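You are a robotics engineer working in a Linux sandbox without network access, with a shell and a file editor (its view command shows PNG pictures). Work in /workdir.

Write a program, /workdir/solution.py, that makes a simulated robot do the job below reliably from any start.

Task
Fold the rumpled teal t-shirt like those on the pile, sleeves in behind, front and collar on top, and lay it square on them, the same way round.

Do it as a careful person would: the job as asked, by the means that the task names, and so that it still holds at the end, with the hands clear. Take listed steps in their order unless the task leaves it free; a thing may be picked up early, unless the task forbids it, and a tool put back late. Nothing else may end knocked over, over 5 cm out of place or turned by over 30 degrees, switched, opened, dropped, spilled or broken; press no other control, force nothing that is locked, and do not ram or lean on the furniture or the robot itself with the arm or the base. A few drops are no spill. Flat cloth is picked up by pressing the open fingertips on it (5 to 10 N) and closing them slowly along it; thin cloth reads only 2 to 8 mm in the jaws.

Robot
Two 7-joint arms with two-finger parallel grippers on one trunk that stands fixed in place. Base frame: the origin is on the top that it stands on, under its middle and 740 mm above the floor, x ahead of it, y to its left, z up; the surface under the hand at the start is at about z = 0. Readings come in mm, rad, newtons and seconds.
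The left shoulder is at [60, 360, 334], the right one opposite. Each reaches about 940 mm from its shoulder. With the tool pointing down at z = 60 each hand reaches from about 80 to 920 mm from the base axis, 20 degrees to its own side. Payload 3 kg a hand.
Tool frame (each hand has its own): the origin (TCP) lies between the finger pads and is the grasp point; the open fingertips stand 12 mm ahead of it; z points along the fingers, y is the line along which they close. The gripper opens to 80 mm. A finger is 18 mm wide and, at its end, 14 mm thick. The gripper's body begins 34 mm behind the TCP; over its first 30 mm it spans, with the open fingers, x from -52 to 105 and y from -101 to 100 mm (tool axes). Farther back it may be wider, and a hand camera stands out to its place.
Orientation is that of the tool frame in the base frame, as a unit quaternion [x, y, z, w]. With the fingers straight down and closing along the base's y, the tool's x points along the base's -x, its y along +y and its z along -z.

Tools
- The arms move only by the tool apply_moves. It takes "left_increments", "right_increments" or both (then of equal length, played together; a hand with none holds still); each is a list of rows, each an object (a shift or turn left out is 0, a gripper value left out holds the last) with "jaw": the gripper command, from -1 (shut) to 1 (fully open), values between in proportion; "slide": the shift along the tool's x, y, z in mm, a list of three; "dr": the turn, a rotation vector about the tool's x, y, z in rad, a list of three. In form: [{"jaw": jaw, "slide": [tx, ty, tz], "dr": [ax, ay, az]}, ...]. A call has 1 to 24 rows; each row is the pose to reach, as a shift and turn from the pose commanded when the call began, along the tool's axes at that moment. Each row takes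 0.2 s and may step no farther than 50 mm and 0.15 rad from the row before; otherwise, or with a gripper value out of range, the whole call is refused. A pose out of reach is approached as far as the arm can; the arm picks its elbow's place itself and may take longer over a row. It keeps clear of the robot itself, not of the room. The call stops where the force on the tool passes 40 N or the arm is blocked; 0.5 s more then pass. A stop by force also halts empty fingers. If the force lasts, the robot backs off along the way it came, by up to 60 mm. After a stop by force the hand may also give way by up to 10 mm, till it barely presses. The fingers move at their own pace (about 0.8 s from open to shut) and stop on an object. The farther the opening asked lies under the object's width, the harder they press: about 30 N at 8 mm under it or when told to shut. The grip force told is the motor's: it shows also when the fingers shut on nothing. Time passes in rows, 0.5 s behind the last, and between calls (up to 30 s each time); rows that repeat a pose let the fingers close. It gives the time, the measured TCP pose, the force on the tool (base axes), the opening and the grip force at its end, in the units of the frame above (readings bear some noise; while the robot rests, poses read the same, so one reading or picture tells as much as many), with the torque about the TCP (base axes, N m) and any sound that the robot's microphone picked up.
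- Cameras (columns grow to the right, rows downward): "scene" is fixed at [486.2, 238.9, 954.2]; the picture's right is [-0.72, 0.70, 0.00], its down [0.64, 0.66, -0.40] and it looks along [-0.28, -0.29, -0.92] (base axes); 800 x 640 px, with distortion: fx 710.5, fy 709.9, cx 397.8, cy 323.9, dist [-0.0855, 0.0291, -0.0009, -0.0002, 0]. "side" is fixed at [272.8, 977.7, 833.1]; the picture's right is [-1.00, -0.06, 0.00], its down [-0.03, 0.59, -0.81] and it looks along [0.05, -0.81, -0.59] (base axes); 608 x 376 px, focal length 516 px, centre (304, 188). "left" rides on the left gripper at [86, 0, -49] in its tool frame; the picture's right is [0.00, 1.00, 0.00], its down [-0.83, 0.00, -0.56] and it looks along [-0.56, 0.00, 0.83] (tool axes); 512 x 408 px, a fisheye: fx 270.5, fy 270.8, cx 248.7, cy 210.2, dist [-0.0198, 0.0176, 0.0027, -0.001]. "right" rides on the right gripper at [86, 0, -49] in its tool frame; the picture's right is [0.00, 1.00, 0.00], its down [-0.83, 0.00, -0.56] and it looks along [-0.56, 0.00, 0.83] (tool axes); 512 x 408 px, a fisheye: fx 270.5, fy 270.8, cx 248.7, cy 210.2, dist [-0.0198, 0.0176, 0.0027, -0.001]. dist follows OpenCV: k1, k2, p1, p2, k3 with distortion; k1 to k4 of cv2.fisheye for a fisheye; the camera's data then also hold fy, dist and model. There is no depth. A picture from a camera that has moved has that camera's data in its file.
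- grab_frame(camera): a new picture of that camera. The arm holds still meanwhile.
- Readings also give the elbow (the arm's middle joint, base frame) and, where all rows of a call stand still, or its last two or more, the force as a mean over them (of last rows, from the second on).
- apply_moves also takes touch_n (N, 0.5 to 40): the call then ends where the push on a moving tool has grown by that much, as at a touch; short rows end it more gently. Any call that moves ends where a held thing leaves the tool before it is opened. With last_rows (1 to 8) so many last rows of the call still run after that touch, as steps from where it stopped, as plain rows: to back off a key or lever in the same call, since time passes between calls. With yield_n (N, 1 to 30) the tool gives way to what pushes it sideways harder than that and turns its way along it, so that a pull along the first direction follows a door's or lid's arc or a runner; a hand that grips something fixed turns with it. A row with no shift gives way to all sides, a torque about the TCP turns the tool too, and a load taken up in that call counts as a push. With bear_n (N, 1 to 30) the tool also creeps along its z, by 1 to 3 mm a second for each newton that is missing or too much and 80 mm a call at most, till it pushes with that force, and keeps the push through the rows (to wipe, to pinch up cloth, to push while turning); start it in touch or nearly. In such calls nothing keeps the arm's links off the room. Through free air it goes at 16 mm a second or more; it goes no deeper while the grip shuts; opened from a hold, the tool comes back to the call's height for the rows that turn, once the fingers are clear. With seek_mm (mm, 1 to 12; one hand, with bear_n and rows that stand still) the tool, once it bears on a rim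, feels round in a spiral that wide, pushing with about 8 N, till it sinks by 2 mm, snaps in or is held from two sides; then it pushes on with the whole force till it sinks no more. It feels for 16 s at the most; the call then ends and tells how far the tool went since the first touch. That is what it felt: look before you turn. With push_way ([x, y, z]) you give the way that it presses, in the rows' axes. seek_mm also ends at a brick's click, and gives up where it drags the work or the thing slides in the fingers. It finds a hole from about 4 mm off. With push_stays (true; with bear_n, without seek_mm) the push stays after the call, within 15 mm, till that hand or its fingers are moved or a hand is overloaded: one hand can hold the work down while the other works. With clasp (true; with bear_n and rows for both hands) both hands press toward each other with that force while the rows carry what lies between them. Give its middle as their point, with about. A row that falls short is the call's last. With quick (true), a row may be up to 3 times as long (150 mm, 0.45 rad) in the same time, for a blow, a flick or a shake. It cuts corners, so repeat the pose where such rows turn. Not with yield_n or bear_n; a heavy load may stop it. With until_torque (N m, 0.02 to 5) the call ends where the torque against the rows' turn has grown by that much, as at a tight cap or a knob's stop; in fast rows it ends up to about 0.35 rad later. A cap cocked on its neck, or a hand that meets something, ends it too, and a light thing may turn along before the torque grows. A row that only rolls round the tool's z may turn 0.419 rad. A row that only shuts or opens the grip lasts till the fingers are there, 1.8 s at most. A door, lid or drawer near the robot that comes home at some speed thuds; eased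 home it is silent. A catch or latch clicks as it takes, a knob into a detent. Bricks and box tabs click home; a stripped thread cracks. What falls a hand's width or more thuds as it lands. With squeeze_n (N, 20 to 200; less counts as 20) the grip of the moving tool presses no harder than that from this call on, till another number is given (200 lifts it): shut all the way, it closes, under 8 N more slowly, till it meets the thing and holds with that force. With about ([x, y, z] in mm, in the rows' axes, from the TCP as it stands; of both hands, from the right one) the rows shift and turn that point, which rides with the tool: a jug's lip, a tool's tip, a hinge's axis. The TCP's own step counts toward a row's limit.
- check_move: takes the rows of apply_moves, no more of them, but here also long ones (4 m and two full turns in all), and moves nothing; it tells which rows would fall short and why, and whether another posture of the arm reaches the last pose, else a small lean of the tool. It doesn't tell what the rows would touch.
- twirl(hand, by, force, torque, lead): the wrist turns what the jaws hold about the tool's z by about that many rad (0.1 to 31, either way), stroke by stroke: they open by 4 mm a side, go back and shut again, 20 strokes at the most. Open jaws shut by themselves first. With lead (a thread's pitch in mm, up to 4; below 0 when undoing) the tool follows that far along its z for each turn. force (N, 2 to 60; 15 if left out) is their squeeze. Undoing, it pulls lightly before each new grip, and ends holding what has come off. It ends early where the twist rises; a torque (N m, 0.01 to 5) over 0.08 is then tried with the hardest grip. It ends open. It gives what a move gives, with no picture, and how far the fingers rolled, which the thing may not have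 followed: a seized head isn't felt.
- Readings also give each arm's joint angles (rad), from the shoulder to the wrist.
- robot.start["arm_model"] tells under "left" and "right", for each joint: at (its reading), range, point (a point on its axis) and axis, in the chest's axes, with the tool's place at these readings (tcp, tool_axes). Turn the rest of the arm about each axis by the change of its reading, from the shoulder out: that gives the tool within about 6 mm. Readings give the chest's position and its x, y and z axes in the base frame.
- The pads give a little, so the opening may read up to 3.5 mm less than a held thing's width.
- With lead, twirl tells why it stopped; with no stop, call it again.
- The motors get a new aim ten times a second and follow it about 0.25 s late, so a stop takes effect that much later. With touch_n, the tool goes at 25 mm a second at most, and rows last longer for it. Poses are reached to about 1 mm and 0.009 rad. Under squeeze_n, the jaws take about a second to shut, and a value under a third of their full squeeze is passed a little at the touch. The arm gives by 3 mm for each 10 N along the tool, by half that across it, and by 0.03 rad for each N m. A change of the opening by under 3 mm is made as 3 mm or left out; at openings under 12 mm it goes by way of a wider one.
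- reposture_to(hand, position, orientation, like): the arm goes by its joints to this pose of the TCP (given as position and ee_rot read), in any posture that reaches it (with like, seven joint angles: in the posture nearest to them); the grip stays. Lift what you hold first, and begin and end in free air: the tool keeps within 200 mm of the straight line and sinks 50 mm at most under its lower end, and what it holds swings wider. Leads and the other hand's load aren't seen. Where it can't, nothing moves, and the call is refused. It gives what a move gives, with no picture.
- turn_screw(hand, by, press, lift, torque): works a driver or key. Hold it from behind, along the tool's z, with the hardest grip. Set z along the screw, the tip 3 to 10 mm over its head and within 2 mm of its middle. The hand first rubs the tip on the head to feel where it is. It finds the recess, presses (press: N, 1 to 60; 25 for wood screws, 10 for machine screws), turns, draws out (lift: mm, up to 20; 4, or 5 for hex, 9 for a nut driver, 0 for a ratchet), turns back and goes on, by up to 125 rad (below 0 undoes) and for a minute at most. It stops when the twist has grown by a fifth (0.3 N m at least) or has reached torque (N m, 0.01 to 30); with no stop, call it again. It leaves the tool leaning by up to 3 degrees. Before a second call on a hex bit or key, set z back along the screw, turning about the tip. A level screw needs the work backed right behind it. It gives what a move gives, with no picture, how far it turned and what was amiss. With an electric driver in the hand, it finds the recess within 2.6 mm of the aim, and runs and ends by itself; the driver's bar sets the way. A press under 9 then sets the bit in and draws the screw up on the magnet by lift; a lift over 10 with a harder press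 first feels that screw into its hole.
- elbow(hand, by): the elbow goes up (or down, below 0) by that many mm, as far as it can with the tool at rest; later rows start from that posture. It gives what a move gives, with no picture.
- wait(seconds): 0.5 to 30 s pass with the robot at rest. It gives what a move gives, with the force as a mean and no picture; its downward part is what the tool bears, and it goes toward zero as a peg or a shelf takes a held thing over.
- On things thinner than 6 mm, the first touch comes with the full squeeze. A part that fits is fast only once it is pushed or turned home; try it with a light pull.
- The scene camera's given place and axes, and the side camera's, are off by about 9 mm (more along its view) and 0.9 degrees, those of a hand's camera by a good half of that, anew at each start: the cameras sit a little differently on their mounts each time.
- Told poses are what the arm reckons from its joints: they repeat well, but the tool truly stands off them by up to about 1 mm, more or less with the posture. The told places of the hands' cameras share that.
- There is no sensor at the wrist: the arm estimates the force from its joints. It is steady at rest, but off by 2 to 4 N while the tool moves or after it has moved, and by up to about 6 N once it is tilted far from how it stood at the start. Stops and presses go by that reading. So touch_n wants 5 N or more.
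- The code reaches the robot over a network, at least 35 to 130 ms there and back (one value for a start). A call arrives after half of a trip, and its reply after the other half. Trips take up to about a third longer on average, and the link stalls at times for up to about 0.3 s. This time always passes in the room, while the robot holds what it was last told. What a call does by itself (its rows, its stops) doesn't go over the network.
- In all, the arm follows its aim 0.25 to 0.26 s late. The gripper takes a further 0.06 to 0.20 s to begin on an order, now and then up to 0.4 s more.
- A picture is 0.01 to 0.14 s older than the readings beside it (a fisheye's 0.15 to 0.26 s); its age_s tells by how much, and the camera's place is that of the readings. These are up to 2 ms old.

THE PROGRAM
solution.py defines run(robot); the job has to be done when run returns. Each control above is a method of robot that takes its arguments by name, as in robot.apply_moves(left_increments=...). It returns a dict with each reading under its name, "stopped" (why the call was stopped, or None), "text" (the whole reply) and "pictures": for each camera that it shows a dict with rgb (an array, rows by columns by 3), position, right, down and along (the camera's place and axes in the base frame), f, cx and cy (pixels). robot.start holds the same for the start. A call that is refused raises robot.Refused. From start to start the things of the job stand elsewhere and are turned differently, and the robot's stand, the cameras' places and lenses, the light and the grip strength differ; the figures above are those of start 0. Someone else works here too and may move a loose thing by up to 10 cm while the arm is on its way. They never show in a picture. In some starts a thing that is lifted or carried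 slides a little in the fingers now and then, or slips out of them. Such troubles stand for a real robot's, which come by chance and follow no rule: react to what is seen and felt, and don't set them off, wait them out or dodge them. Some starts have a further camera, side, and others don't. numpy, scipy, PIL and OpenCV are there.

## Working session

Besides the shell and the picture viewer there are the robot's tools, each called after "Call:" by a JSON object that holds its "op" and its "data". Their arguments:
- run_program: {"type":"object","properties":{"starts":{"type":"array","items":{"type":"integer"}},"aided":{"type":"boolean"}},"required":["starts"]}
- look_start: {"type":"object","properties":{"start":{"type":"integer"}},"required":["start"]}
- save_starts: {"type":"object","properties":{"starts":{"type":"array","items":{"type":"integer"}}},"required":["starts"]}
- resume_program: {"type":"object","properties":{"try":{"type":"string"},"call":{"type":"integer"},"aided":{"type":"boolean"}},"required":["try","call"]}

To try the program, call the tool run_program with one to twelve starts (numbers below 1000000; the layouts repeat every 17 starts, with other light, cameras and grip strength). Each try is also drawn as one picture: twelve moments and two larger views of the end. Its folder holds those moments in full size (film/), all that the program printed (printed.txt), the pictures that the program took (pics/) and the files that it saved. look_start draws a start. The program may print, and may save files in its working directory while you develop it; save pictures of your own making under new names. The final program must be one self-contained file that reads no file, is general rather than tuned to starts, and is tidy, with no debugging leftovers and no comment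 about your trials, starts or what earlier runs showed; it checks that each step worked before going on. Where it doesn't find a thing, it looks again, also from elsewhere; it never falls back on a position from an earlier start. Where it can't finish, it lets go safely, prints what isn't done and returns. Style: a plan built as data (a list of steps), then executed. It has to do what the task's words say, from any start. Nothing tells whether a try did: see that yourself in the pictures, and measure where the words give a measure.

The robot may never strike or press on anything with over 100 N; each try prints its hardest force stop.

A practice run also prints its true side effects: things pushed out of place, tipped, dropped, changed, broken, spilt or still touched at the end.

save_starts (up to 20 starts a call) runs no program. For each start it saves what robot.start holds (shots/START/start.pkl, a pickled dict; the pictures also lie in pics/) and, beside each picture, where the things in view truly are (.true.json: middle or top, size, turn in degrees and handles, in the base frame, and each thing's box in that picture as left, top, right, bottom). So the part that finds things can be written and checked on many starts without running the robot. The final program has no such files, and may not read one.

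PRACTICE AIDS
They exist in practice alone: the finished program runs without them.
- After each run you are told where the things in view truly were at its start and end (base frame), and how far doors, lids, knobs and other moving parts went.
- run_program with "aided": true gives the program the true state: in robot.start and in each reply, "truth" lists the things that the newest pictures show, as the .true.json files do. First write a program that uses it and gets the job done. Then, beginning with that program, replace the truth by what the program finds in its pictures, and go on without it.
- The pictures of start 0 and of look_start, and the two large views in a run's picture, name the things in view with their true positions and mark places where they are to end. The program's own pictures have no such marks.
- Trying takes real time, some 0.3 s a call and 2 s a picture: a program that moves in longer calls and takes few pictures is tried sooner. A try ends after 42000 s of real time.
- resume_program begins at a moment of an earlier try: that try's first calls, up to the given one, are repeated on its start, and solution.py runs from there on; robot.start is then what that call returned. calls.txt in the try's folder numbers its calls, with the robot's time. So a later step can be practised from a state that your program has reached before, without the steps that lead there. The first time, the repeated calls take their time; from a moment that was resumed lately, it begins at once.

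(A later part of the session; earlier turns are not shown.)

View /workdir/tmp/a.png

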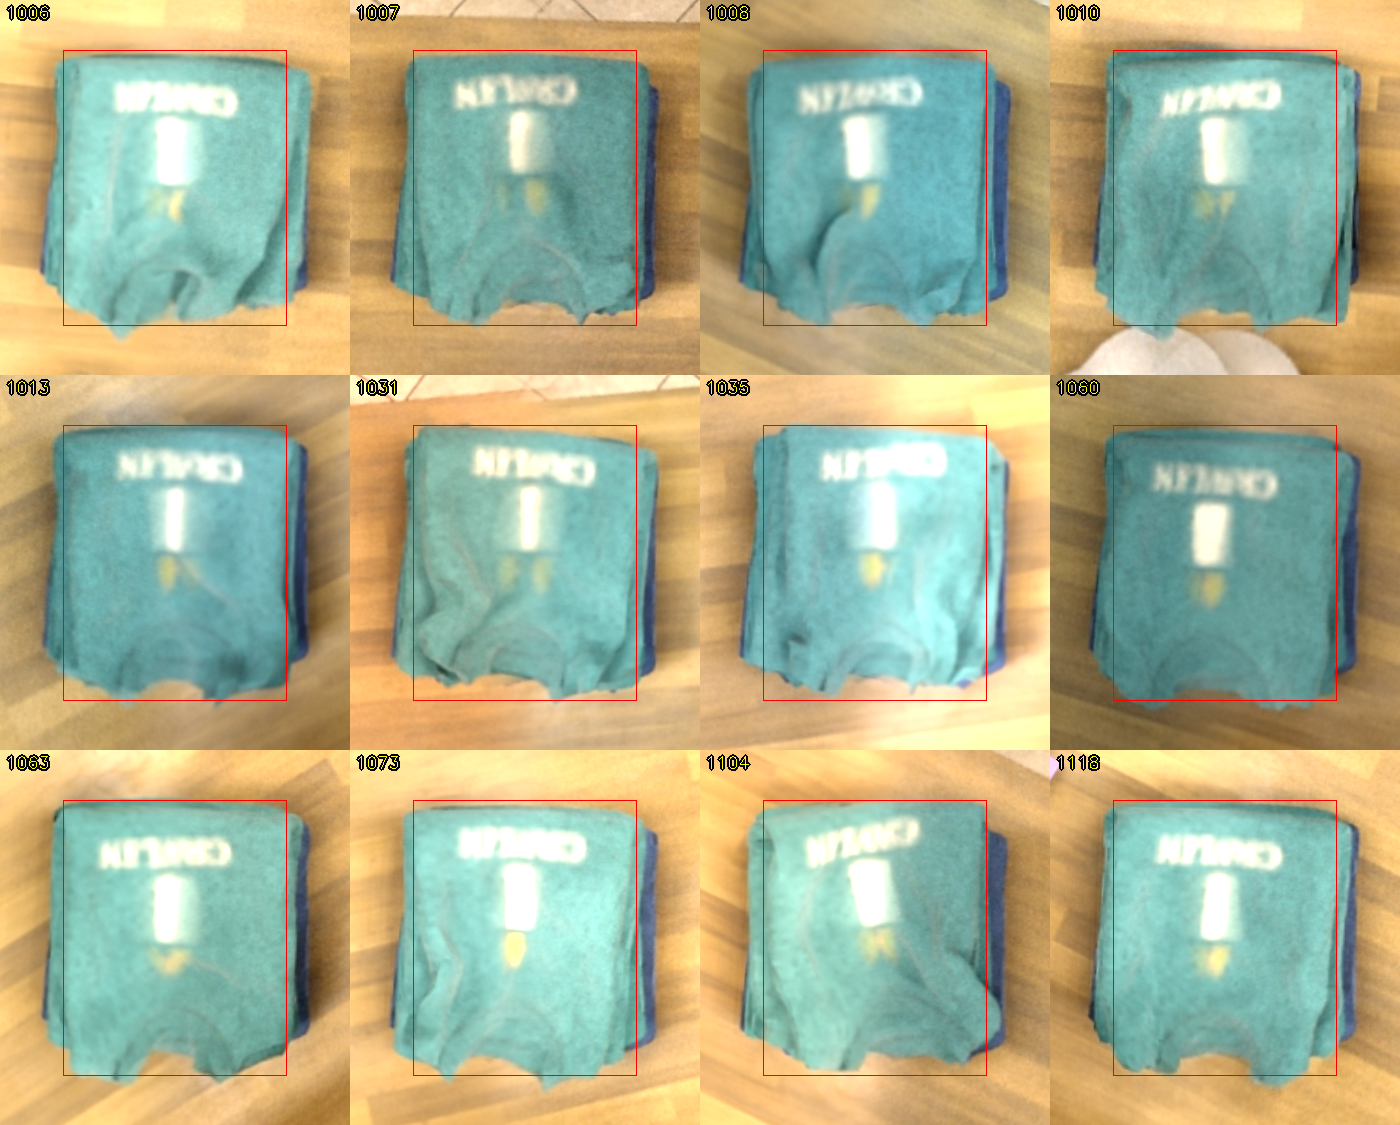

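```bash
cd /workdir && cat build.sh && ./build.sh final && wc -l solution.py && sed -n 1,380p solution.py
```

```text
#!/bin/bash
# build.sh [variant file]: development build; build.sh final: the tidy program
if [ "$1" = final ]; then cat src/[1-5]*.py | grep -v '#dbg' > solution.py
else cat src/[1-5]*.py dbg.py exp/${1:-v0}.py > solution.py; fi
1050 solution.py
"""Folds the rumpled t-shirt like those on the pile and lays it square on them.

The shirt is hung by its hem and laid out front up. It is turned over about one side's fold line,
which makes the first side fold; the other side is folded in; the collar half goes over the hem half.
The packet is then taken by its open end and laid on the pile. Each step of PLAN ends with a look
through the hand cameras and a check of what they show.

Lengths are in mm and angles in degrees, in the base frame.
"""
from collections import namedtuple
from contextlib import suppress

import cv2
import numpy as np
from scipy import ndimage
from scipy.spatial.transform import Rotation

HANDS = ('left', 'right')
SIDE = {'left': 1, 'right': -1}
SHOULDER = {'left': np.array([60., 360., 334.]), 'right': np.array([60., -360., 334.])}

HEM_LENGTH = 304
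CANDLE = 133    # from the top of the collar to the middle of the printed candle
FLAT = 3        # height of cloth that lies on the table


class Trouble(Exception):
    """A step did not work."""


class Slip(Trouble):
    """The cloth has left the fingers."""


class Blocked(Trouble):
    """A hand did not get where it was sent."""


# ---------------------------------------------------------------- geometry

def way(degrees):
    return np.array([np.cos(np.radians(degrees)), np.sin(np.radians(degrees))])


def heading(v):
    return np.degrees(np.arctan2(v[1], v[0]))


def left_of(v):
    return np.array([-v[1], v[0]])


def size(v):
    return np.linalg.norm(v, axis=-1)


def unit(v):
    return v / size(v)


def at(xy, z):
    return np.array([xy[0], xy[1], z], float)


def wrapped(degrees):
    return (degrees + 180) % 360 - 180


class Frame:
    """Axes on the table: u along a heading, v to the left of it."""

    def __init__(self, origin, degrees):
        self.origin, self.degrees = np.array(origin, float), degrees
        self.u, self.v = way(degrees), way(degrees + 90)

    def point(self, u, v):
        return self.origin + np.multiply.outer(u, self.u) + np.multiply.outer(v, self.v)

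    def coords(self, points):
        return (points - self.origin) @ self.u, (points - self.origin) @ self.v

    def moved(self, u=0., v=0., turn=0.):
        return Frame(self.point(u, v), self.degrees + turn)


# ---------------------------------------------------------------- pictures

CELL = 2.
GRID = np.stack(np.meshgrid(np.arange(80, 720, CELL), np.arange(-720, 560, CELL), indexing='ij'), -1)


def cells(points):
    """Where points of the table lie in a map of it, as (rows, columns)."""
    return np.moveaxis((np.asarray(points) - GRID[0, 0]) / CELL, -1, 0)


def read_map(chart, points):
    return ndimage.map_coordinates(chart.astype(np.float32), cells(points), order=1, mode='nearest')


def area(mask):
    return mask.sum() * CELL ** 2


def disc(radius):
    width = 2 * int(radius / CELL) + 1
    return cv2.getStructuringElement(cv2.MORPH_ELLIPSE, (width, width))


def grown(mask, by):
    """A map's parts grown by so much, or shrunk if that is below 0."""
    change = cv2.dilate if by > 0 else cv2.erode
    return change(mask.astype(np.uint8), disc(abs(by))) > 0


def pieces(mask, least_area):
    """The connected parts of a map with their holes filled, largest first."""
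    labels, count = ndimage.label(mask)
    areas = np.bincount(labels.ravel(), minlength=count + 1)[1:] * CELL ** 2
    return [ndimage.binary_fill_holes(labels == i + 1) for i in np.argsort(-areas) if areas[i] >= least_area]


def outline(mask):
    """The border of a map's largest part, counterclockwise and evenly spaced."""
    if area(mask) < 400:
        raise Trouble('the cloth is not to be seen')
    found, _ = cv2.findContours(mask.astype(np.uint8), cv2.RETR_EXTERNAL, cv2.CHAIN_APPROX_NONE)
    border = max(found, key=len)[:, 0, ::-1] * CELL + GRID[0, 0]
    if cv2.contourArea(border.astype(np.float32), oriented=True) < 0:
        border = border[::-1]
    return spaced(ndimage.gaussian_filter1d(border, 1, axis=0, mode='wrap'), CELL)


def spaced(polygon, step):
    ring = np.vstack([polygon, polygon[:1]])
    run = np.r_[0, np.cumsum(size(np.diff(ring, axis=0)))]
    return np.stack([np.interp(np.arange(0, run[-1], step), run, column) for column in ring.T], -1)


class View:
    """A picture from a hand's fisheye camera, which can be laid out on a level plane."""

    def __init__(self, picture, hand, opening, mount=np.zeros(6), wood=None):
        self.picture, self.hand, self.opening = picture, hand, opening
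        self.set_mount(mount)
        light = np.log(cv2.GaussianBlur(picture['rgb'].astype(np.float32), (0, 0), 0.7) + 3)
        self.grey = light.mean(-1)
        tints = np.diff(light, axis=-1)
        self.wood = self.wood_tint(tints) if wood is None else wood
        self.green, self.blue = np.moveaxis(tints - self.wood, -1, 0)

    def wood_tint(self, tints):
        """The table's tint in this camera: that of the reddest large share of what lies below it."""
        bench = GRID[50:220:3, 160:500:3]
        samples = self.sample(tints, bench, 0)[self.sees(bench, 0)]
        if len(samples) < 50:
            samples = tints.reshape(-1, 2)
        return np.median(samples[samples[:, 0] < np.percentile(samples[:, 0], 10) + 0.2], axis=0)

    def set_mount(self, mount):
        """Corrects the camera's told place by a shift and a turn in its own axes."""
        told = np.array([self.picture[axis] for axis in ('right', 'down', 'along')], float)
        self.position = np.array(self.picture['position'], float) + mount[:3] @ told
        self.axes = Rotation.from_rotvec(mount[3:] @ told).apply(told)

    def rays(self, points, z):
        places = np.concatenate([points, np.full(points.shape[:-1] + (1,), float(z))], -1)
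        return places - self.position

    def pixels(self, points, z):
        x, y, depth = np.moveaxis(self.rays(points, z) @ self.axes.T, -1, 0)
        off_axis = np.hypot(x, y) + 1e-9
        angle = np.minimum(np.arctan2(off_axis, depth), 1.4)
        bent = angle * (1 + sum(k * angle ** (2 * i + 2) for i, k in enumerate(self.picture['dist'])))
        return (self.picture['cx'] + self.picture['f'] * x / off_axis * bent,
                self.picture['cy'] + self.picture['fy'] * y / off_axis * bent, angle)

    def sample(self, image, points, z):
        column, row, _ = self.pixels(points, z)
        return cv2.remap(image, column.astype(np.float32), row.astype(np.float32), cv2.INTER_LINEAR)

    def sees(self, points, z):
        """Which points lie in the picture and are not behind the hand's own fingers."""
        column, row, angle = self.pixels(points, z)
        height, width = self.grey.shape
        x, y, depth = np.moveaxis(self.rays(points, z) @ self.axes.T, -1, 0)
        between_fingers = np.abs(x) < (self.opening / 2 - 12) / 105 * depth
        return ((column > 3) & (column < width - 4) & (row > 3) & (row < height - 4) & (angle < 1.05)
                & ((y < 0.25 * depth) | (between_fingers & (y < 0.6 * depth))))

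    def colours(self, z):
        """Maps of where it shows teal cloth and where bare wood, on the plane at height z."""
        seen = self.sees(GRID, z)
        green, blue = self.sample(self.green, GRID, z), self.sample(self.blue, GRID, z)
        return seen & (green > 0.29) & (blue > 0.1) & (blue < 0.62), seen & (green < 0.27) & (blue < 0.2)

    def specks(self, z):
        """Map of the small pale patches that it shows on the plane at height z, such as a shirt's print."""
        labels, _ = ndimage.label(self.sees(GRID, z) & (self.sample(self.green, GRID, z) < 0.27))
        return (np.bincount(labels.ravel()) * CELL ** 2 < 6000)[labels] & (labels > 0)


def teal_map(views, z):
    """Where the views agree on teal cloth at height z. A print on it does not count as wood."""
    teal, wood = np.any([(view.colours(z)[0], view.colours(z)[1] & ~view.specks(z)) for view in views], axis=0)
    return grown(grown(teal & ~wood, -2), 2)


def grain(view, points, blur):
    """The table's grain as a view shows it, where that is usable, and how it changes with the mount."""
    wood = (np.abs(view.sample(view.green, points, 0)) < 0.1) & (np.abs(view.sample(view.blue, points, 0)) < 0.14)
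    usable = ndimage.binary_erosion(ndimage.binary_closing(wood) & view.sees(points, 0), iterations=3)

    def smooth(chart, width):
        weight = cv2.GaussianBlur(usable.astype(np.float32), (0, 0), width)
        return cv2.GaussianBlur(chart * usable, (0, 0), width) / (weight + 1e-4)

    grey = view.sample(view.grey, points, 0)
    band = smooth(grey, blur) - smooth(grey, 2.5 * blur)
    band /= np.sqrt(smooth(band ** 2, 12) + 1e-5)
    rays = view.rays(points, 0)
    slope = np.stack(np.gradient(band, points[1, 0, 0] - points[0, 0, 0]), -1)
    pull = np.concatenate([slope, -(slope * rays[..., :2]).sum(-1, keepdims=True) / rays[..., 2:]], -1)
    change = -np.concatenate([pull @ view.axes.T, np.cross(rays, pull) @ view.axes.T], -1)
    return band, ndimage.binary_erosion(usable, iterations=2) * (-rays[..., 2] / size(rays)) ** 2, change


def calibrate(views, far_edge):
    """The hand cameras' errors of mounting, from how the table's grain matches between views."""
    points = np.stack(np.meshgrid(np.arange(140, far_edge - 15, 3.), np.arange(-420, 440, 3.), indexing='ij'), -1)
    mounts, stiffness = np.zeros(12), np.diag(np.tile(np.repeat([1 / 3.5 ** 2, 1 / 0.007 ** 2], 3), 2))
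    first = [6 * HANDS.index(view.hand) for view in views]
    for blur in (4, 4, 3, 3, 2, 2, 1.5, 1.5, 1, 1, 1):
        maps = [grain(view, points, blur) for view in views]
        normal, pull = stiffness.copy(), stiffness @ mounts
        for i, (band_a, weight_a, change_a) in enumerate(maps):
            for j, (band_b, weight_b, change_b) in enumerate(maps[:i]):
                both = weight_a * weight_b > 0
                miss = (band_a - band_b)[both]
                rows = np.zeros((len(miss), 12))
                rows[:, first[i]:first[i] + 6] += change_a[both]
                rows[:, first[j]:first[j] + 6] -= change_b[both]
                weighted = rows.T * ((weight_a * weight_b)[both] / (1 + miss ** 2) / (4 * blur ** 2))
                normal += weighted @ rows
                pull += weighted @ miss
        mounts -= 1.5 * np.linalg.solve(normal, pull)
        for view, k in zip(views, first):
            view.set_mount(mounts[k:k + 6])
    return dict(zip(HANDS, mounts.reshape(2, 6)))


def table_edges(views):
    """The x of the table's far edge and the y of its right edge: where the wood gives way to the floor."""
    paler = []
    for view in views:
        bare = view.sees(GRID, 0) & (view.sample(view.green, GRID, 0) < 0.25)
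        paler.append(np.ma.array(view.sample(view.blue, GRID, 0), mask=~bare))
    paler = np.ma.median(np.ma.stack(paler), axis=0)

    def step(profile, places, least):
        filled = np.interp(np.arange(len(places)), np.flatnonzero(~np.ma.getmaskarray(profile)), profile.compressed())
        rise = ndimage.gaussian_filter1d(filled, 3, order=1) * (np.abs(places) > least)
        return places[rise.argmax()] if rise.max() > 0.005 else places[-1]

    xs, ys = GRID[:, 0, 0], GRID[0, :, 1]
    far = step(np.ma.median(paler[:, np.abs(ys) < 350], axis=1), xs, 450)
    right = step(np.ma.median(paler[(xs > 250) & (xs < far - 10)][:, ys < 0], axis=0)[::-1], ys[ys < 0][::-1], 300)
    return far, right


# ---------------------------------------------------------------- shapes

def straight(xs, ys, slack=3.):
    """Offset and slope of the line that most of the points follow."""
    good = np.isfinite(ys)
    xs, ys = xs[good], ys[good]
    if len(xs) < 4:
        raise Trouble('an edge of the cloth is out of sight')
    slopes = np.tan(np.radians(np.arange(-25, 25.1, 0.5)))
    offsets = ys - slopes[:, None] * xs
    cost = np.minimum(np.abs(offsets[:, :, None] - offsets[:, None, :]), slack).sum(-1)
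    row, column = np.unravel_index(cost.argmin(), cost.shape)
    near = np.abs(offsets[row] - offsets[row, column]) < slack
    return np.polyfit(xs[near], ys[near], 1)[::-1] if near.sum() > 2 else (offsets[row, column], slopes[row])


class Shape:
    """A piece of cloth seen from above."""

    def __init__(self, mask, views=(), z=FLAT):
        self.mask, self.border = mask, outline(mask)
        self.printed = print_map(views, self, z) if views else np.zeros_like(mask)
        self.area, self.centre = area(mask), GRID[mask].mean(0)

    def reach(self, frame, axis, sign, places):
        """How far it reaches toward one end of the frame's axis, at places on the other axis."""
        u, v = frame.coords(self.border)
        out, across = (u, v) if axis == 'u' else (v, u)
        near = np.abs(across - np.reshape(places, (-1, 1))) < CELL * 1.5
        far = np.where(near, sign * out, -np.inf).max(-1) + CELL / 2
        return np.where(np.isfinite(far), sign * far, np.nan)

    def side(self, frame, sign, first, last):
        """Offset and slope of one of its sides, between two values of u."""
        places = np.linspace(first, last, 40)
        return straight(places, self.reach(frame, 'v', sign, places))

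    def end(self, frame, sign, v, half_width=8):
        """The u of one of its ends, about a given v."""
        found = self.reach(frame, 'u', sign, np.linspace(v - half_width, v + half_width, 9))
        if not np.isfinite(found).any():
            raise Trouble('an end of the cloth is not where it should be')
        return np.nanmedian(found)

    def squared(self, frame, first, last):
        """The frame moved onto the line midway between the two sides, and the width between them."""
        for _ in range(2):
            left, right = self.side(frame, 1, first, last), self.side(frame, -1, first, last)
            frame = frame.moved(0, (left[0] + right[0]) / 2, np.degrees(np.arctan((left[1] + right[1]) / 2)))
        return frame, left[0] - right[0] + (left[1] - right[1]) * (first + last) / 2

    def has_moved(self, views, pile):
        """Whether views from close by show wood where it lay, or cloth where there was none."""
        wrong, cloth = np.zeros_like(self.mask), grown(self.mask, 14) | (pile.gap(GRID) < 14)
        for view in views:
            teal, wood = view.colours(FLAT)
            offsets = GRID - view.position[:2]
            hidden = np.any([read_map(cloth, GRID - offsets * z / view.position[2]) for z in (0, 20, 45)], axis=0)
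            wrong |= (size(offsets) < 190) & ((wood & grown(self.mask, -12)) | (teal & ~hidden))
        wrong = grown(wrong & ~grown(self.printed, 12), -4)
        return area(wrong) > 300


def print_map(views, shape, z):
    """Where a piece of cloth shows the pale print of the shirt's front."""
    shares = [np.ma.array(view.specks(z), mask=~view.sees(GRID, z)) for view in views]
    return (np.ma.mean(np.ma.stack(shares), axis=0).filled(0) >= 0.5) & grown(shape.mask, -8)


class Pile:
    """The folded shirts. The frame lies in their middle, with u from the collar to the fold."""
    TOP = 42

    def __init__(self, views):
        choices = []
        teal = ndimage.binary_fill_holes(teal_map(views, self.TOP - 10))
        for mask in pieces(grown(grown(teal, -14), 14), 25000):
            shape = Shape(mask, views, self.TOP - 4)
            centre, sides, degrees = cv2.minAreaRect(shape.border.astype(np.float32))
            if area(shape.printed) > 400 and max(sides) < 290 and shape.area > 0.85 * sides[0] * sides[1]:
                frame = Frame(centre, degrees + 90 * (sides[1] > sides[0]))
                frame = frame.moved(turn=180 * (frame.coords(GRID[shape.printed].mean(0))[0] < 0))
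                choices.append((shape.centre[1], shape, frame))
        if not choices:
            raise Trouble('the pile is not to be seen')
        _, self.shape, frame = max(choices, key=lambda choice: choice[0])
        frame, self.width = self.shape.squared(frame, -70, 85)
        fold, collar = self.shape.end(frame, 1, 0, 60), frame.coords(self.shape.border)[0].min() - 2 * CELL
        self.length = fold - collar
        self.frame = Frame(frame.point((fold + collar) / 2, 0), wrapped(frame.degrees))

    def gap(self, points):
        """How far points lie outside the pile."""
        beyond = np.abs(np.stack(self.frame.coords(points), -1)) - [self.length / 2, self.width / 2]
        return size(np.maximum(beyond, 0)) + np.minimum(beyond.max(-1), 0)

    def has_moved(self, views):
        """Whether the views show bare wood where it stood."""
        wood = np.any([view.colours(self.TOP - 10)[1] for view in views], axis=0)
        bared = grown(wood & grown(self.shape.mask, -8) & ~grown(self.shape.printed, 14), -2)
        return area(bared) > 300


def loose_shirt(views, pile):
    """The largest piece of teal cloth beside the pile."""
    beside = (pile.gap(GRID) > 12) & (GRID[..., 1] < pile.frame.origin[1] + 100)
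    found = pieces(teal_map(views, FLAT) & beside, 20000)
    if not found:
        raise Trouble('the shirt is not to be seen')
    return Shape(found[0], views)
```

```bash
cd /workdir && sed -n 380,740p solution.py
```

```text
    return Shape(found[0], views)


def straight_runs(border, slack=3.5):
    """Start and count of the longest straight stretch of a border from each of its points on."""
    twice, runs = np.vstack([border, border]), []
    for start in range(0, len(border), 2):
        count = 20
        while count < len(border) // 2:
            run = twice[start:start + count + 2] - twice[start]
            if np.ptp(run @ left_of(unit(run[-1]))) > slack:
                break
            count += 2
        runs.append((start, count))
    return runs


def find_hem(shape):
    """Where to pinch the hem's two ends, the heading out of the hem, and how much hem lies between.

    The hem is the longest straight edge. Where a part of it is doubled under, its corner is the
    tip that looks out from beneath the cloth a little farther on.
    """
    border = shape.border
    start, count = max(straight_runs(border), key=lambda run: run[1])
    ring = np.roll(border, -start, axis=0)
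    middle = ring[count // 6:count - count // 6]
    frame = Frame(middle.mean(0), heading(middle[-1] - middle[0]) - 90)
    offset, slope = straight(*frame.coords(middle)[::-1])
    frame = frame.moved(offset + CELL / 2, 0, -np.degrees(np.arctan(slope)))
    ends = {hand: shape.side(frame, side, -30, -8)[0] for hand, side in SIDE.items()}
    missing = HEM_LENGTH - (ends['left'] - ends['right'])
    places = {hand: frame.point(-8, ends[hand] - 18 * side) for hand, side in SIDE.items()}
    span = ends['left'] - ends['right'] - 36
    back, on = np.roll(border, 8, axis=0) - border, np.roll(border, -8, axis=0) - border
    bend = wrapped(heading(on.T) - heading(-back.T))
    tips = []
    for hand in HANDS if missing > 35 else ():
        apart = size(border - frame.point(0, ends[hand]))
        tips += [(bend[i], hand, i) for i in np.flatnonzero((apart > 0.5 * missing) & (apart < missing + 15))]
    if tips and max(tips)[0] > 50:
        _, hand, i = max(tips)
        places[hand] = border[i] + 2 * unit(unit(back[i]) + unit(on[i]))
        span = HEM_LENGTH - 30
    return places, wrapped(frame.degrees), span


def find_chest(shape, about=None):
    """The frame of a shirt that lies front up, from its printed candle: u runs from the collar to the hem."""
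    candles = pieces(grown(grown(shape.printed, -10), 10), 600)
    if not candles:
        raise Trouble('the front of the shirt is not on top')
    candle = GRID[candles[0]].mean(0)
    frame = Frame(candle, heading(shape.centre - candle) if about is None else about)
    u, v = frame.coords(GRID)
    flame = shape.printed & (u < -31) & (u > -65) & (np.abs(v) < 30)
    if area(flame) > 60:
        frame = Frame(candle, heading(candle - GRID[flame].mean(0)))
    return frame.moved(-CANDLE)


def print_height(views, mask, heights):
    """The height at which the views agree best on where a shirt's print lies."""
    return max(heights, key=lambda z: area(np.all([mask] + [view.specks(z) for view in views], axis=0)))


# ---------------------------------------------------------------- arms

Pose = namedtuple('Pose', 'position turn opening')
OPEN, SHUT = 80, 0
TOUCH = 19    # TCP height at which the open fingertips are just over cloth on the table
BODY = [(x, y, -34) for x in (-30, 30) for y in (-100, 100)] + [(105, 0, -34)]    # a gripper's lowest corners


def pointing(yaw, lean=(0, 0)):
    """The tool pointing down and turned by yaw, with its top leant so far along x and y."""
    tilt = Rotation.from_rotvec(np.radians([-lean[1], lean[0], 0]))
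    return tilt * Rotation.from_euler('z', yaw, degrees=True) * Rotation.from_quat([0, 1, 0, 0])


def abreast(places, facing, z, spread=0, back=0, opening=None):
    """Both hands at their places, cameras outward, fingers closing along the heading that they face.

    Their tops lean apart by spread and backward by back; these and z may be given for each hand.
    """
    poses = {}
    for hand, place, *each in zip(HANDS, places, *(np.broadcast_to(value, 2) for value in (z, spread, back))):
        height, apart, behind = each
        lean = SIDE[hand] * apart * way(facing + 90) - behind * way(facing)
        poses[hand] = Pose(at(place, height), pointing(facing - 90 * SIDE[hand], lean), opening)
    return poses


def pair(frame, width, z, spread=0, back=0, opening=None):
    """Both hands abreast on either side of a frame's origin, facing along it."""
    return abreast(frame.point(0, np.array([width, -width]) / 2), frame.degrees, z, spread, back, opening)


def between(poses):
    """The frame midway between the hands, facing square to the line that joins them."""
    left, right = (poses[hand].position[:2] for hand in HANDS)
    return Frame((left + right) / 2, heading(left - right) - 90)


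def parted(poses, by):
    """Each hand moved so far away from the other."""
    apart = by * between(poses).v
    return {hand: shifted(poses, SIDE[hand] * apart)[hand] for hand in HANDS}


def shifted(poses, by=(0, 0), up=0, opening=None):
    return {hand: Pose(pose.position + at(by, up), pose.turn, pose.opening if opening is None else opening)
            for hand, pose in poses.items()}


def within_reach(hand, pose, floor):
    """The pose, tilted no more than it takes for the arm to reach it, and raised till the hand clears the floor."""
    arm, along = pose.position - SHOULDER[hand], pose.turn.apply([0, 0, 1])
    tilts = Rotation.from_rotvec(np.outer(np.radians(np.arange(-60, 60.1, 0.5)), unit(np.cross(along, arm))))
    ahead = tilts.apply(along) @ arm
    wrist = np.hypot(ahead - 207, np.sqrt(np.maximum(arm @ arm - ahead ** 2, 0)) - 88)
    beyond = np.maximum(np.maximum(236 - wrist, wrist - 698), 0)
    turn = tilts[np.argmin(beyond + 0.1 * tilts.magnitude())] * pose.turn
    lowest = floor + 5 - turn.apply(BODY)[:, 2].min()
    return Pose(at(pose.position, max(pose.position[2], lowest)), turn, pose.opening)


class Arms:
    """Moves the hands, given as a dict of poses by hand."""

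    def __init__(self, robot):
        self.robot, self.readings = robot, dict(robot.start)
        self.asked = {hand: OPEN if self.opening(hand) > 12 else SHUT for hand in HANDS}
        self.floor = 0     # height of what lies under the hands
        self.trail = []    # the way that held cloth has come

    def opening(self, hand):
        return self.readings[hand + '_opening']

    def holds(self, hand):
        return self.asked[hand] == SHUT and self.opening(hand) > 0.7

    def poses(self, hands=HANDS):
        return {hand: Pose(np.array(self.readings[hand + '_position'], float),
                           Rotation.from_quat(self.readings[hand + '_ee_rot']), self.asked[hand]) for hand in hands}

    def picture(self, hand):
        return self.robot.grab_frame(camera=hand)['pictures'][hand]

    def send(self, tracks, **options):
        """Plays up to 24 poses for each hand and tells how far the hands end from each of them."""
        rows = {}
        for hand, now in self.poses(tracks).items():
            undo = now.turn.inv()
            rows[hand + '_increments'] = [
                dict(slide=undo.apply(pose.position - now.position).tolist(),
                     dr=(undo * pose.turn).as_rotvec().tolist(), jaw=float(pose.opening / 40 - 1))
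                for pose in tracks[hand]]
        try:
            self.readings.update(self.robot.apply_moves(**rows, **options))
        except self.robot.Refused as refusal:
            raise Blocked(f'a move was refused ({refusal})')
        self.asked.update({hand: track[-1].opening for hand, track in tracks.items()})
        return np.max([size([pose.position - now.position for pose in tracks[hand]])
                       for hand, now in self.poses(tracks).items()], axis=0)

    def play(self, tracks, **options):
        """Plays tracks of any length. A stop for sliding cloth is passed over while the fingers still hold it."""
        holding = [hand for hand in tracks if self.holds(hand) and tracks[hand][-1].opening == SHUT]
        for _ in range(8):
            misses = self.send({hand: track[:24] for hand, track in tracks.items()}, **options)
            stop, reached = self.readings['stopped'], len(misses) - 1
            if not all(map(self.holds, holding)):
                raise Slip('the cloth slipped out of the fingers')
            if stop and 'held thing' in str(stop):
                reached = len(misses) - 1 - misses[::-1].argmin()
            elif stop or misses[-1] > 25:
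                raise Blocked(f'a hand did not get through ({stop or "out of reach"})')
            tracks = {hand: track[reached:] for hand, track in tracks.items()}
            if not stop and all(len(track) == 1 for track in tracks.values()):
                return
        raise Blocked('the hands keep being stopped')

    def on_the_way(self, hand, start, goal, share):
        position = start.position + (goal.position - start.position) * share
        turn = start.turn * Rotation.from_rotvec((start.turn.inv() * goal.turn).as_rotvec() * share)
        return within_reach(hand, Pose(position, turn, goal.opening), self.floor)

    def go(self, *waypoints, step=40, quick=False, rest=0):
        """Moves in straight lines through waypoints, by step mm a row, and rests some rows at the last."""
        starts = self.poses(waypoints[0])
        tracks = {hand: [pose] for hand, pose in starts.items()}
        swing, shares = (0.3 if quick else 0.135), np.linspace(0, 1, 9)
        for waypoint in waypoints:
            goals = {hand: goal._replace(opening=starts[hand].opening) if goal.opening is None else goal
                     for hand, goal in waypoint.items()}
            lines = [track[-1:] + [self.on_the_way(hand, starts[hand], goals[hand], share) for share in shares[1:]]
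                     for hand, track in tracks.items()]
            rows = np.cumsum([0] + list(np.max(
                [[max(size(b.position - a.position) / step, (a.turn.inv() * b.turn).magnitude() / swing, 1e-3)
                  for a, b in zip(line, line[1:])] for line in lines], axis=0)))
            for share in np.interp(np.linspace(0, rows[-1], int(rows[-1] + 0.999) + 1)[1:], rows, shares):
                for hand, track in tracks.items():
                    pose, before = self.on_the_way(hand, starts[hand], goals[hand], share), track[-1].turn
                    turn = (before.inv() * pose.turn).as_rotvec()
                    track.append(pose._replace(turn=before * Rotation.from_rotvec(
                        turn * min(1, 1.06 * swing / (size(turn) + 1e-9)))))
            starts = goals
        self.play({hand: track[1:] + track[-1:] * rest for hand, track in tracks.items()}, quick=quick)

    def travel(self, *waypoints):
        """Goes quickly through free air. Hands that change places, or get in each other's way, first part."""
        now, goal = between(self.poses()), between(waypoints[0])
        turn = wrapped(goal.degrees - now.degrees)
        halfway = Frame(np.maximum((now.origin + goal.origin) / 2, (400, -200)), now.degrees + turn / 2)
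        detour = [pair(halfway, 320, 250, spread=12)] if abs(turn) > 50 else []
        try:
            self.go(*detour, *waypoints, step=90, quick=True, rest=1)
        except Blocked:
            for hand, pose in pair(Frame((450, halfway.origin[1]), 20), 440, 300, spread=8).items():
                self.go({hand: pose})
            self.untwist()
            self.go(*waypoints, rest=1)

    def untwist(self):
        """Brings an arm whose elbow has wandered aside back to the posture that it began with."""
        for hand in HANDS:
            if abs(self.readings[hand + '_joint angles'][2]) > 0.8:
                with suppress(self.robot.Refused):
                    self.readings.update(self.robot.reposture_to(
                        hand=hand, position=list(self.readings[hand + '_position']),
                        orientation=list(self.readings[hand + '_ee_rot']),
                        like=list(self.robot.start[hand + '_joint angles'])))

    def pinch(self, poses, inward, press):
        """Presses the open fingers on the cloth and closes them along it; an empty hand tries farther inward."""
        self.trail = [shifted(poses, up=4, opening=SHUT)]
        for _ in range(3):
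            self.go(shifted(poses, up=12), poses)
            tracks = {}
            for hand, pose in self.poses(poses).items():
                closing = list(np.linspace(pose.opening, 13, 6)[1:]) + [SHUT] * 3
                tracks[hand] = [pose] * 5 + [
                    Pose(pose.position + pose.turn.apply([1.5 * (-1) ** row, 0, 0]), pose.turn, opening)
                    for row, opening in enumerate(closing)]
            self.send(tracks, bear_n=press)
            for _ in range(3):
                if self.readings['stopped'] or max(map(self.opening, poses)) > 12:
                    self.send({hand: [pose._replace(opening=SHUT)] for hand, pose in self.poses(poses).items()})
            poses = {hand: pose for hand, pose in shifted(poses, 8 * inward).items() if not self.holds(hand)}
            if not poses:
                return
            self.go(shifted(poses, up=25))
        raise Trouble('the fingers do not get hold of the cloth')

    def carry(self, *waypoints, step=34, rest=0):
        """Moves held cloth, and keeps the way in mind in case it has to be put back."""
        self.go(*waypoints, step=step, rest=rest)
        self.trail += waypoints

    def lay(self, *waypoints, step):
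        """Lays held cloth down. Once begun, that is finished as well as can be; the next look tells how well."""
        try:
            self.go(*waypoints, step=step)
        except (Slip, Blocked):
            with suppress(Slip, Blocked):
                self.go(waypoints[-1], step=step)
            if max(pose.position[2] for pose in self.poses().values()) > self.floor + 100:
                raise

    def release(self, toward, sweep, up=60, opening=30):
        """Opens the fingers on the side toward a heading, and lets the other finger roll the pinched edge out."""
        self.trail = []
        now, toward = shifted(self.poses(), opening=opening), way(toward)
        aside = min(opening / 2 - 2, sweep)
        with suppress(Blocked):
            self.go(*[shifted(now, toward * aside * share) for share in (0.2, 0.6, 1)], shifted(now, toward * sweep),
                    shifted(now, toward * (sweep + 5), 12), shifted(now, toward * (sweep + 5), 24), step=13)
        self.go(shifted(self.poses(), up=up - 24, opening=opening))

    def put_back(self):
        """Takes held cloth back along the way it came, lets go of it and lifts the hands clear."""
        for waypoint in self.trail[::-1] if any(map(self.holds, HANDS)) else ():
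            with suppress(Slip, Blocked):
                self.go(waypoint)
        self.trail, self.floor = [], 0
        opened = shifted(self.poses(), opening=50)
        for waypoints in ([opened] * 3, [shifted(opened, up=100)]):
            with suppress(Blocked):
                self.go(*waypoints, rest=2)


# ---------------------------------------------------------------- the job

HALF = 89    # half the width of a folded shirt


def overhead(centre):
    """Poses from which the two hand cameras together see all about a place."""
    x, y = np.clip(centre, (340, -300), (480, 230))
    return abreast([(x, y + 190), (max(x, 400), y - 190)], 0, 310, spread=-10, opening=OPEN)


VIEWPOINTS = [
    {'left': Pose(at((340, 210), 340), pointing(0), OPEN),
     'right': Pose(at((360, -230), 340), pointing(0), OPEN)},
    {'left': Pose(at((430, 330), 280), pointing(-45, (0, -5)), OPEN),
     'right': Pose(at((430, -200), 230), pointing(45, (0, 5)), OPEN)},
    overhead((420, -180)), overhead((380, 200)), overhead((360, -300)),
]


class Job:
    """What is known of the room and the cloth, as of the last look."""

    def __init__(self, robot):
        self.arms, self.cameras = Arms(robot), {hand: {} for hand in HANDS}
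        self.far = self.right = None      # the table's edges
        self.pile = self.shirt = None
        self.frame = self.width = None    # how the shirt lies, as the last check found it
        self.on_pile, self.setbacks = False, 0

    def take_views(self):
        return [View(self.arms.picture(hand), hand, self.arms.opening(hand), **self.cameras[hand]) for hand in HANDS]

    def look(self, centre):
        """Finds the whole outline of the shirt, adding views from elsewhere while it is cut off or hidden."""
        views = []
        for elsewhere in ((0, 130), (0, -260), (0, 0)):
            self.arms.travel(overhead(centre))
            views += self.take_views()
            try:
                self.shirt = loose_shirt(views, self.pile)
            except Trouble:
                centre = centre + elsewhere
                continue
            rim = outline(grown(self.shirt.mask, 6))[None]
            unseen = rim[~np.any([view.sees(rim, FLAT) for view in views], axis=0)]
            if len(unseen) < 25:
                return
            centre = (self.shirt.centre + unseen.mean(0)) / 2
        raise Trouble('the whole shirt is not to be seen')

    def look_at_pile(self):
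        views = []
        for aside in (0, -110, 110):
            self.arms.travel(overhead(self.pile.frame.origin + (0, aside)))
            views += self.take_views()
            with suppress(Trouble):
                self.pile = Pile(views)
                return
        raise Trouble('the pile is not to be seen')

    def take_hold(self, poses, inward, wide=0, press=7):
        """Pinches the cloth, after a look from close by that it still lies where it was seen."""
        self.arms.travel(shifted(parted(poses, wide), up=130), shifted(poses, up=60))
        if self.shirt.has_moved(self.take_views(), self.pile):
            raise Trouble('the shirt has been moved')
        self.arms.pinch(poses, inward, press)
```

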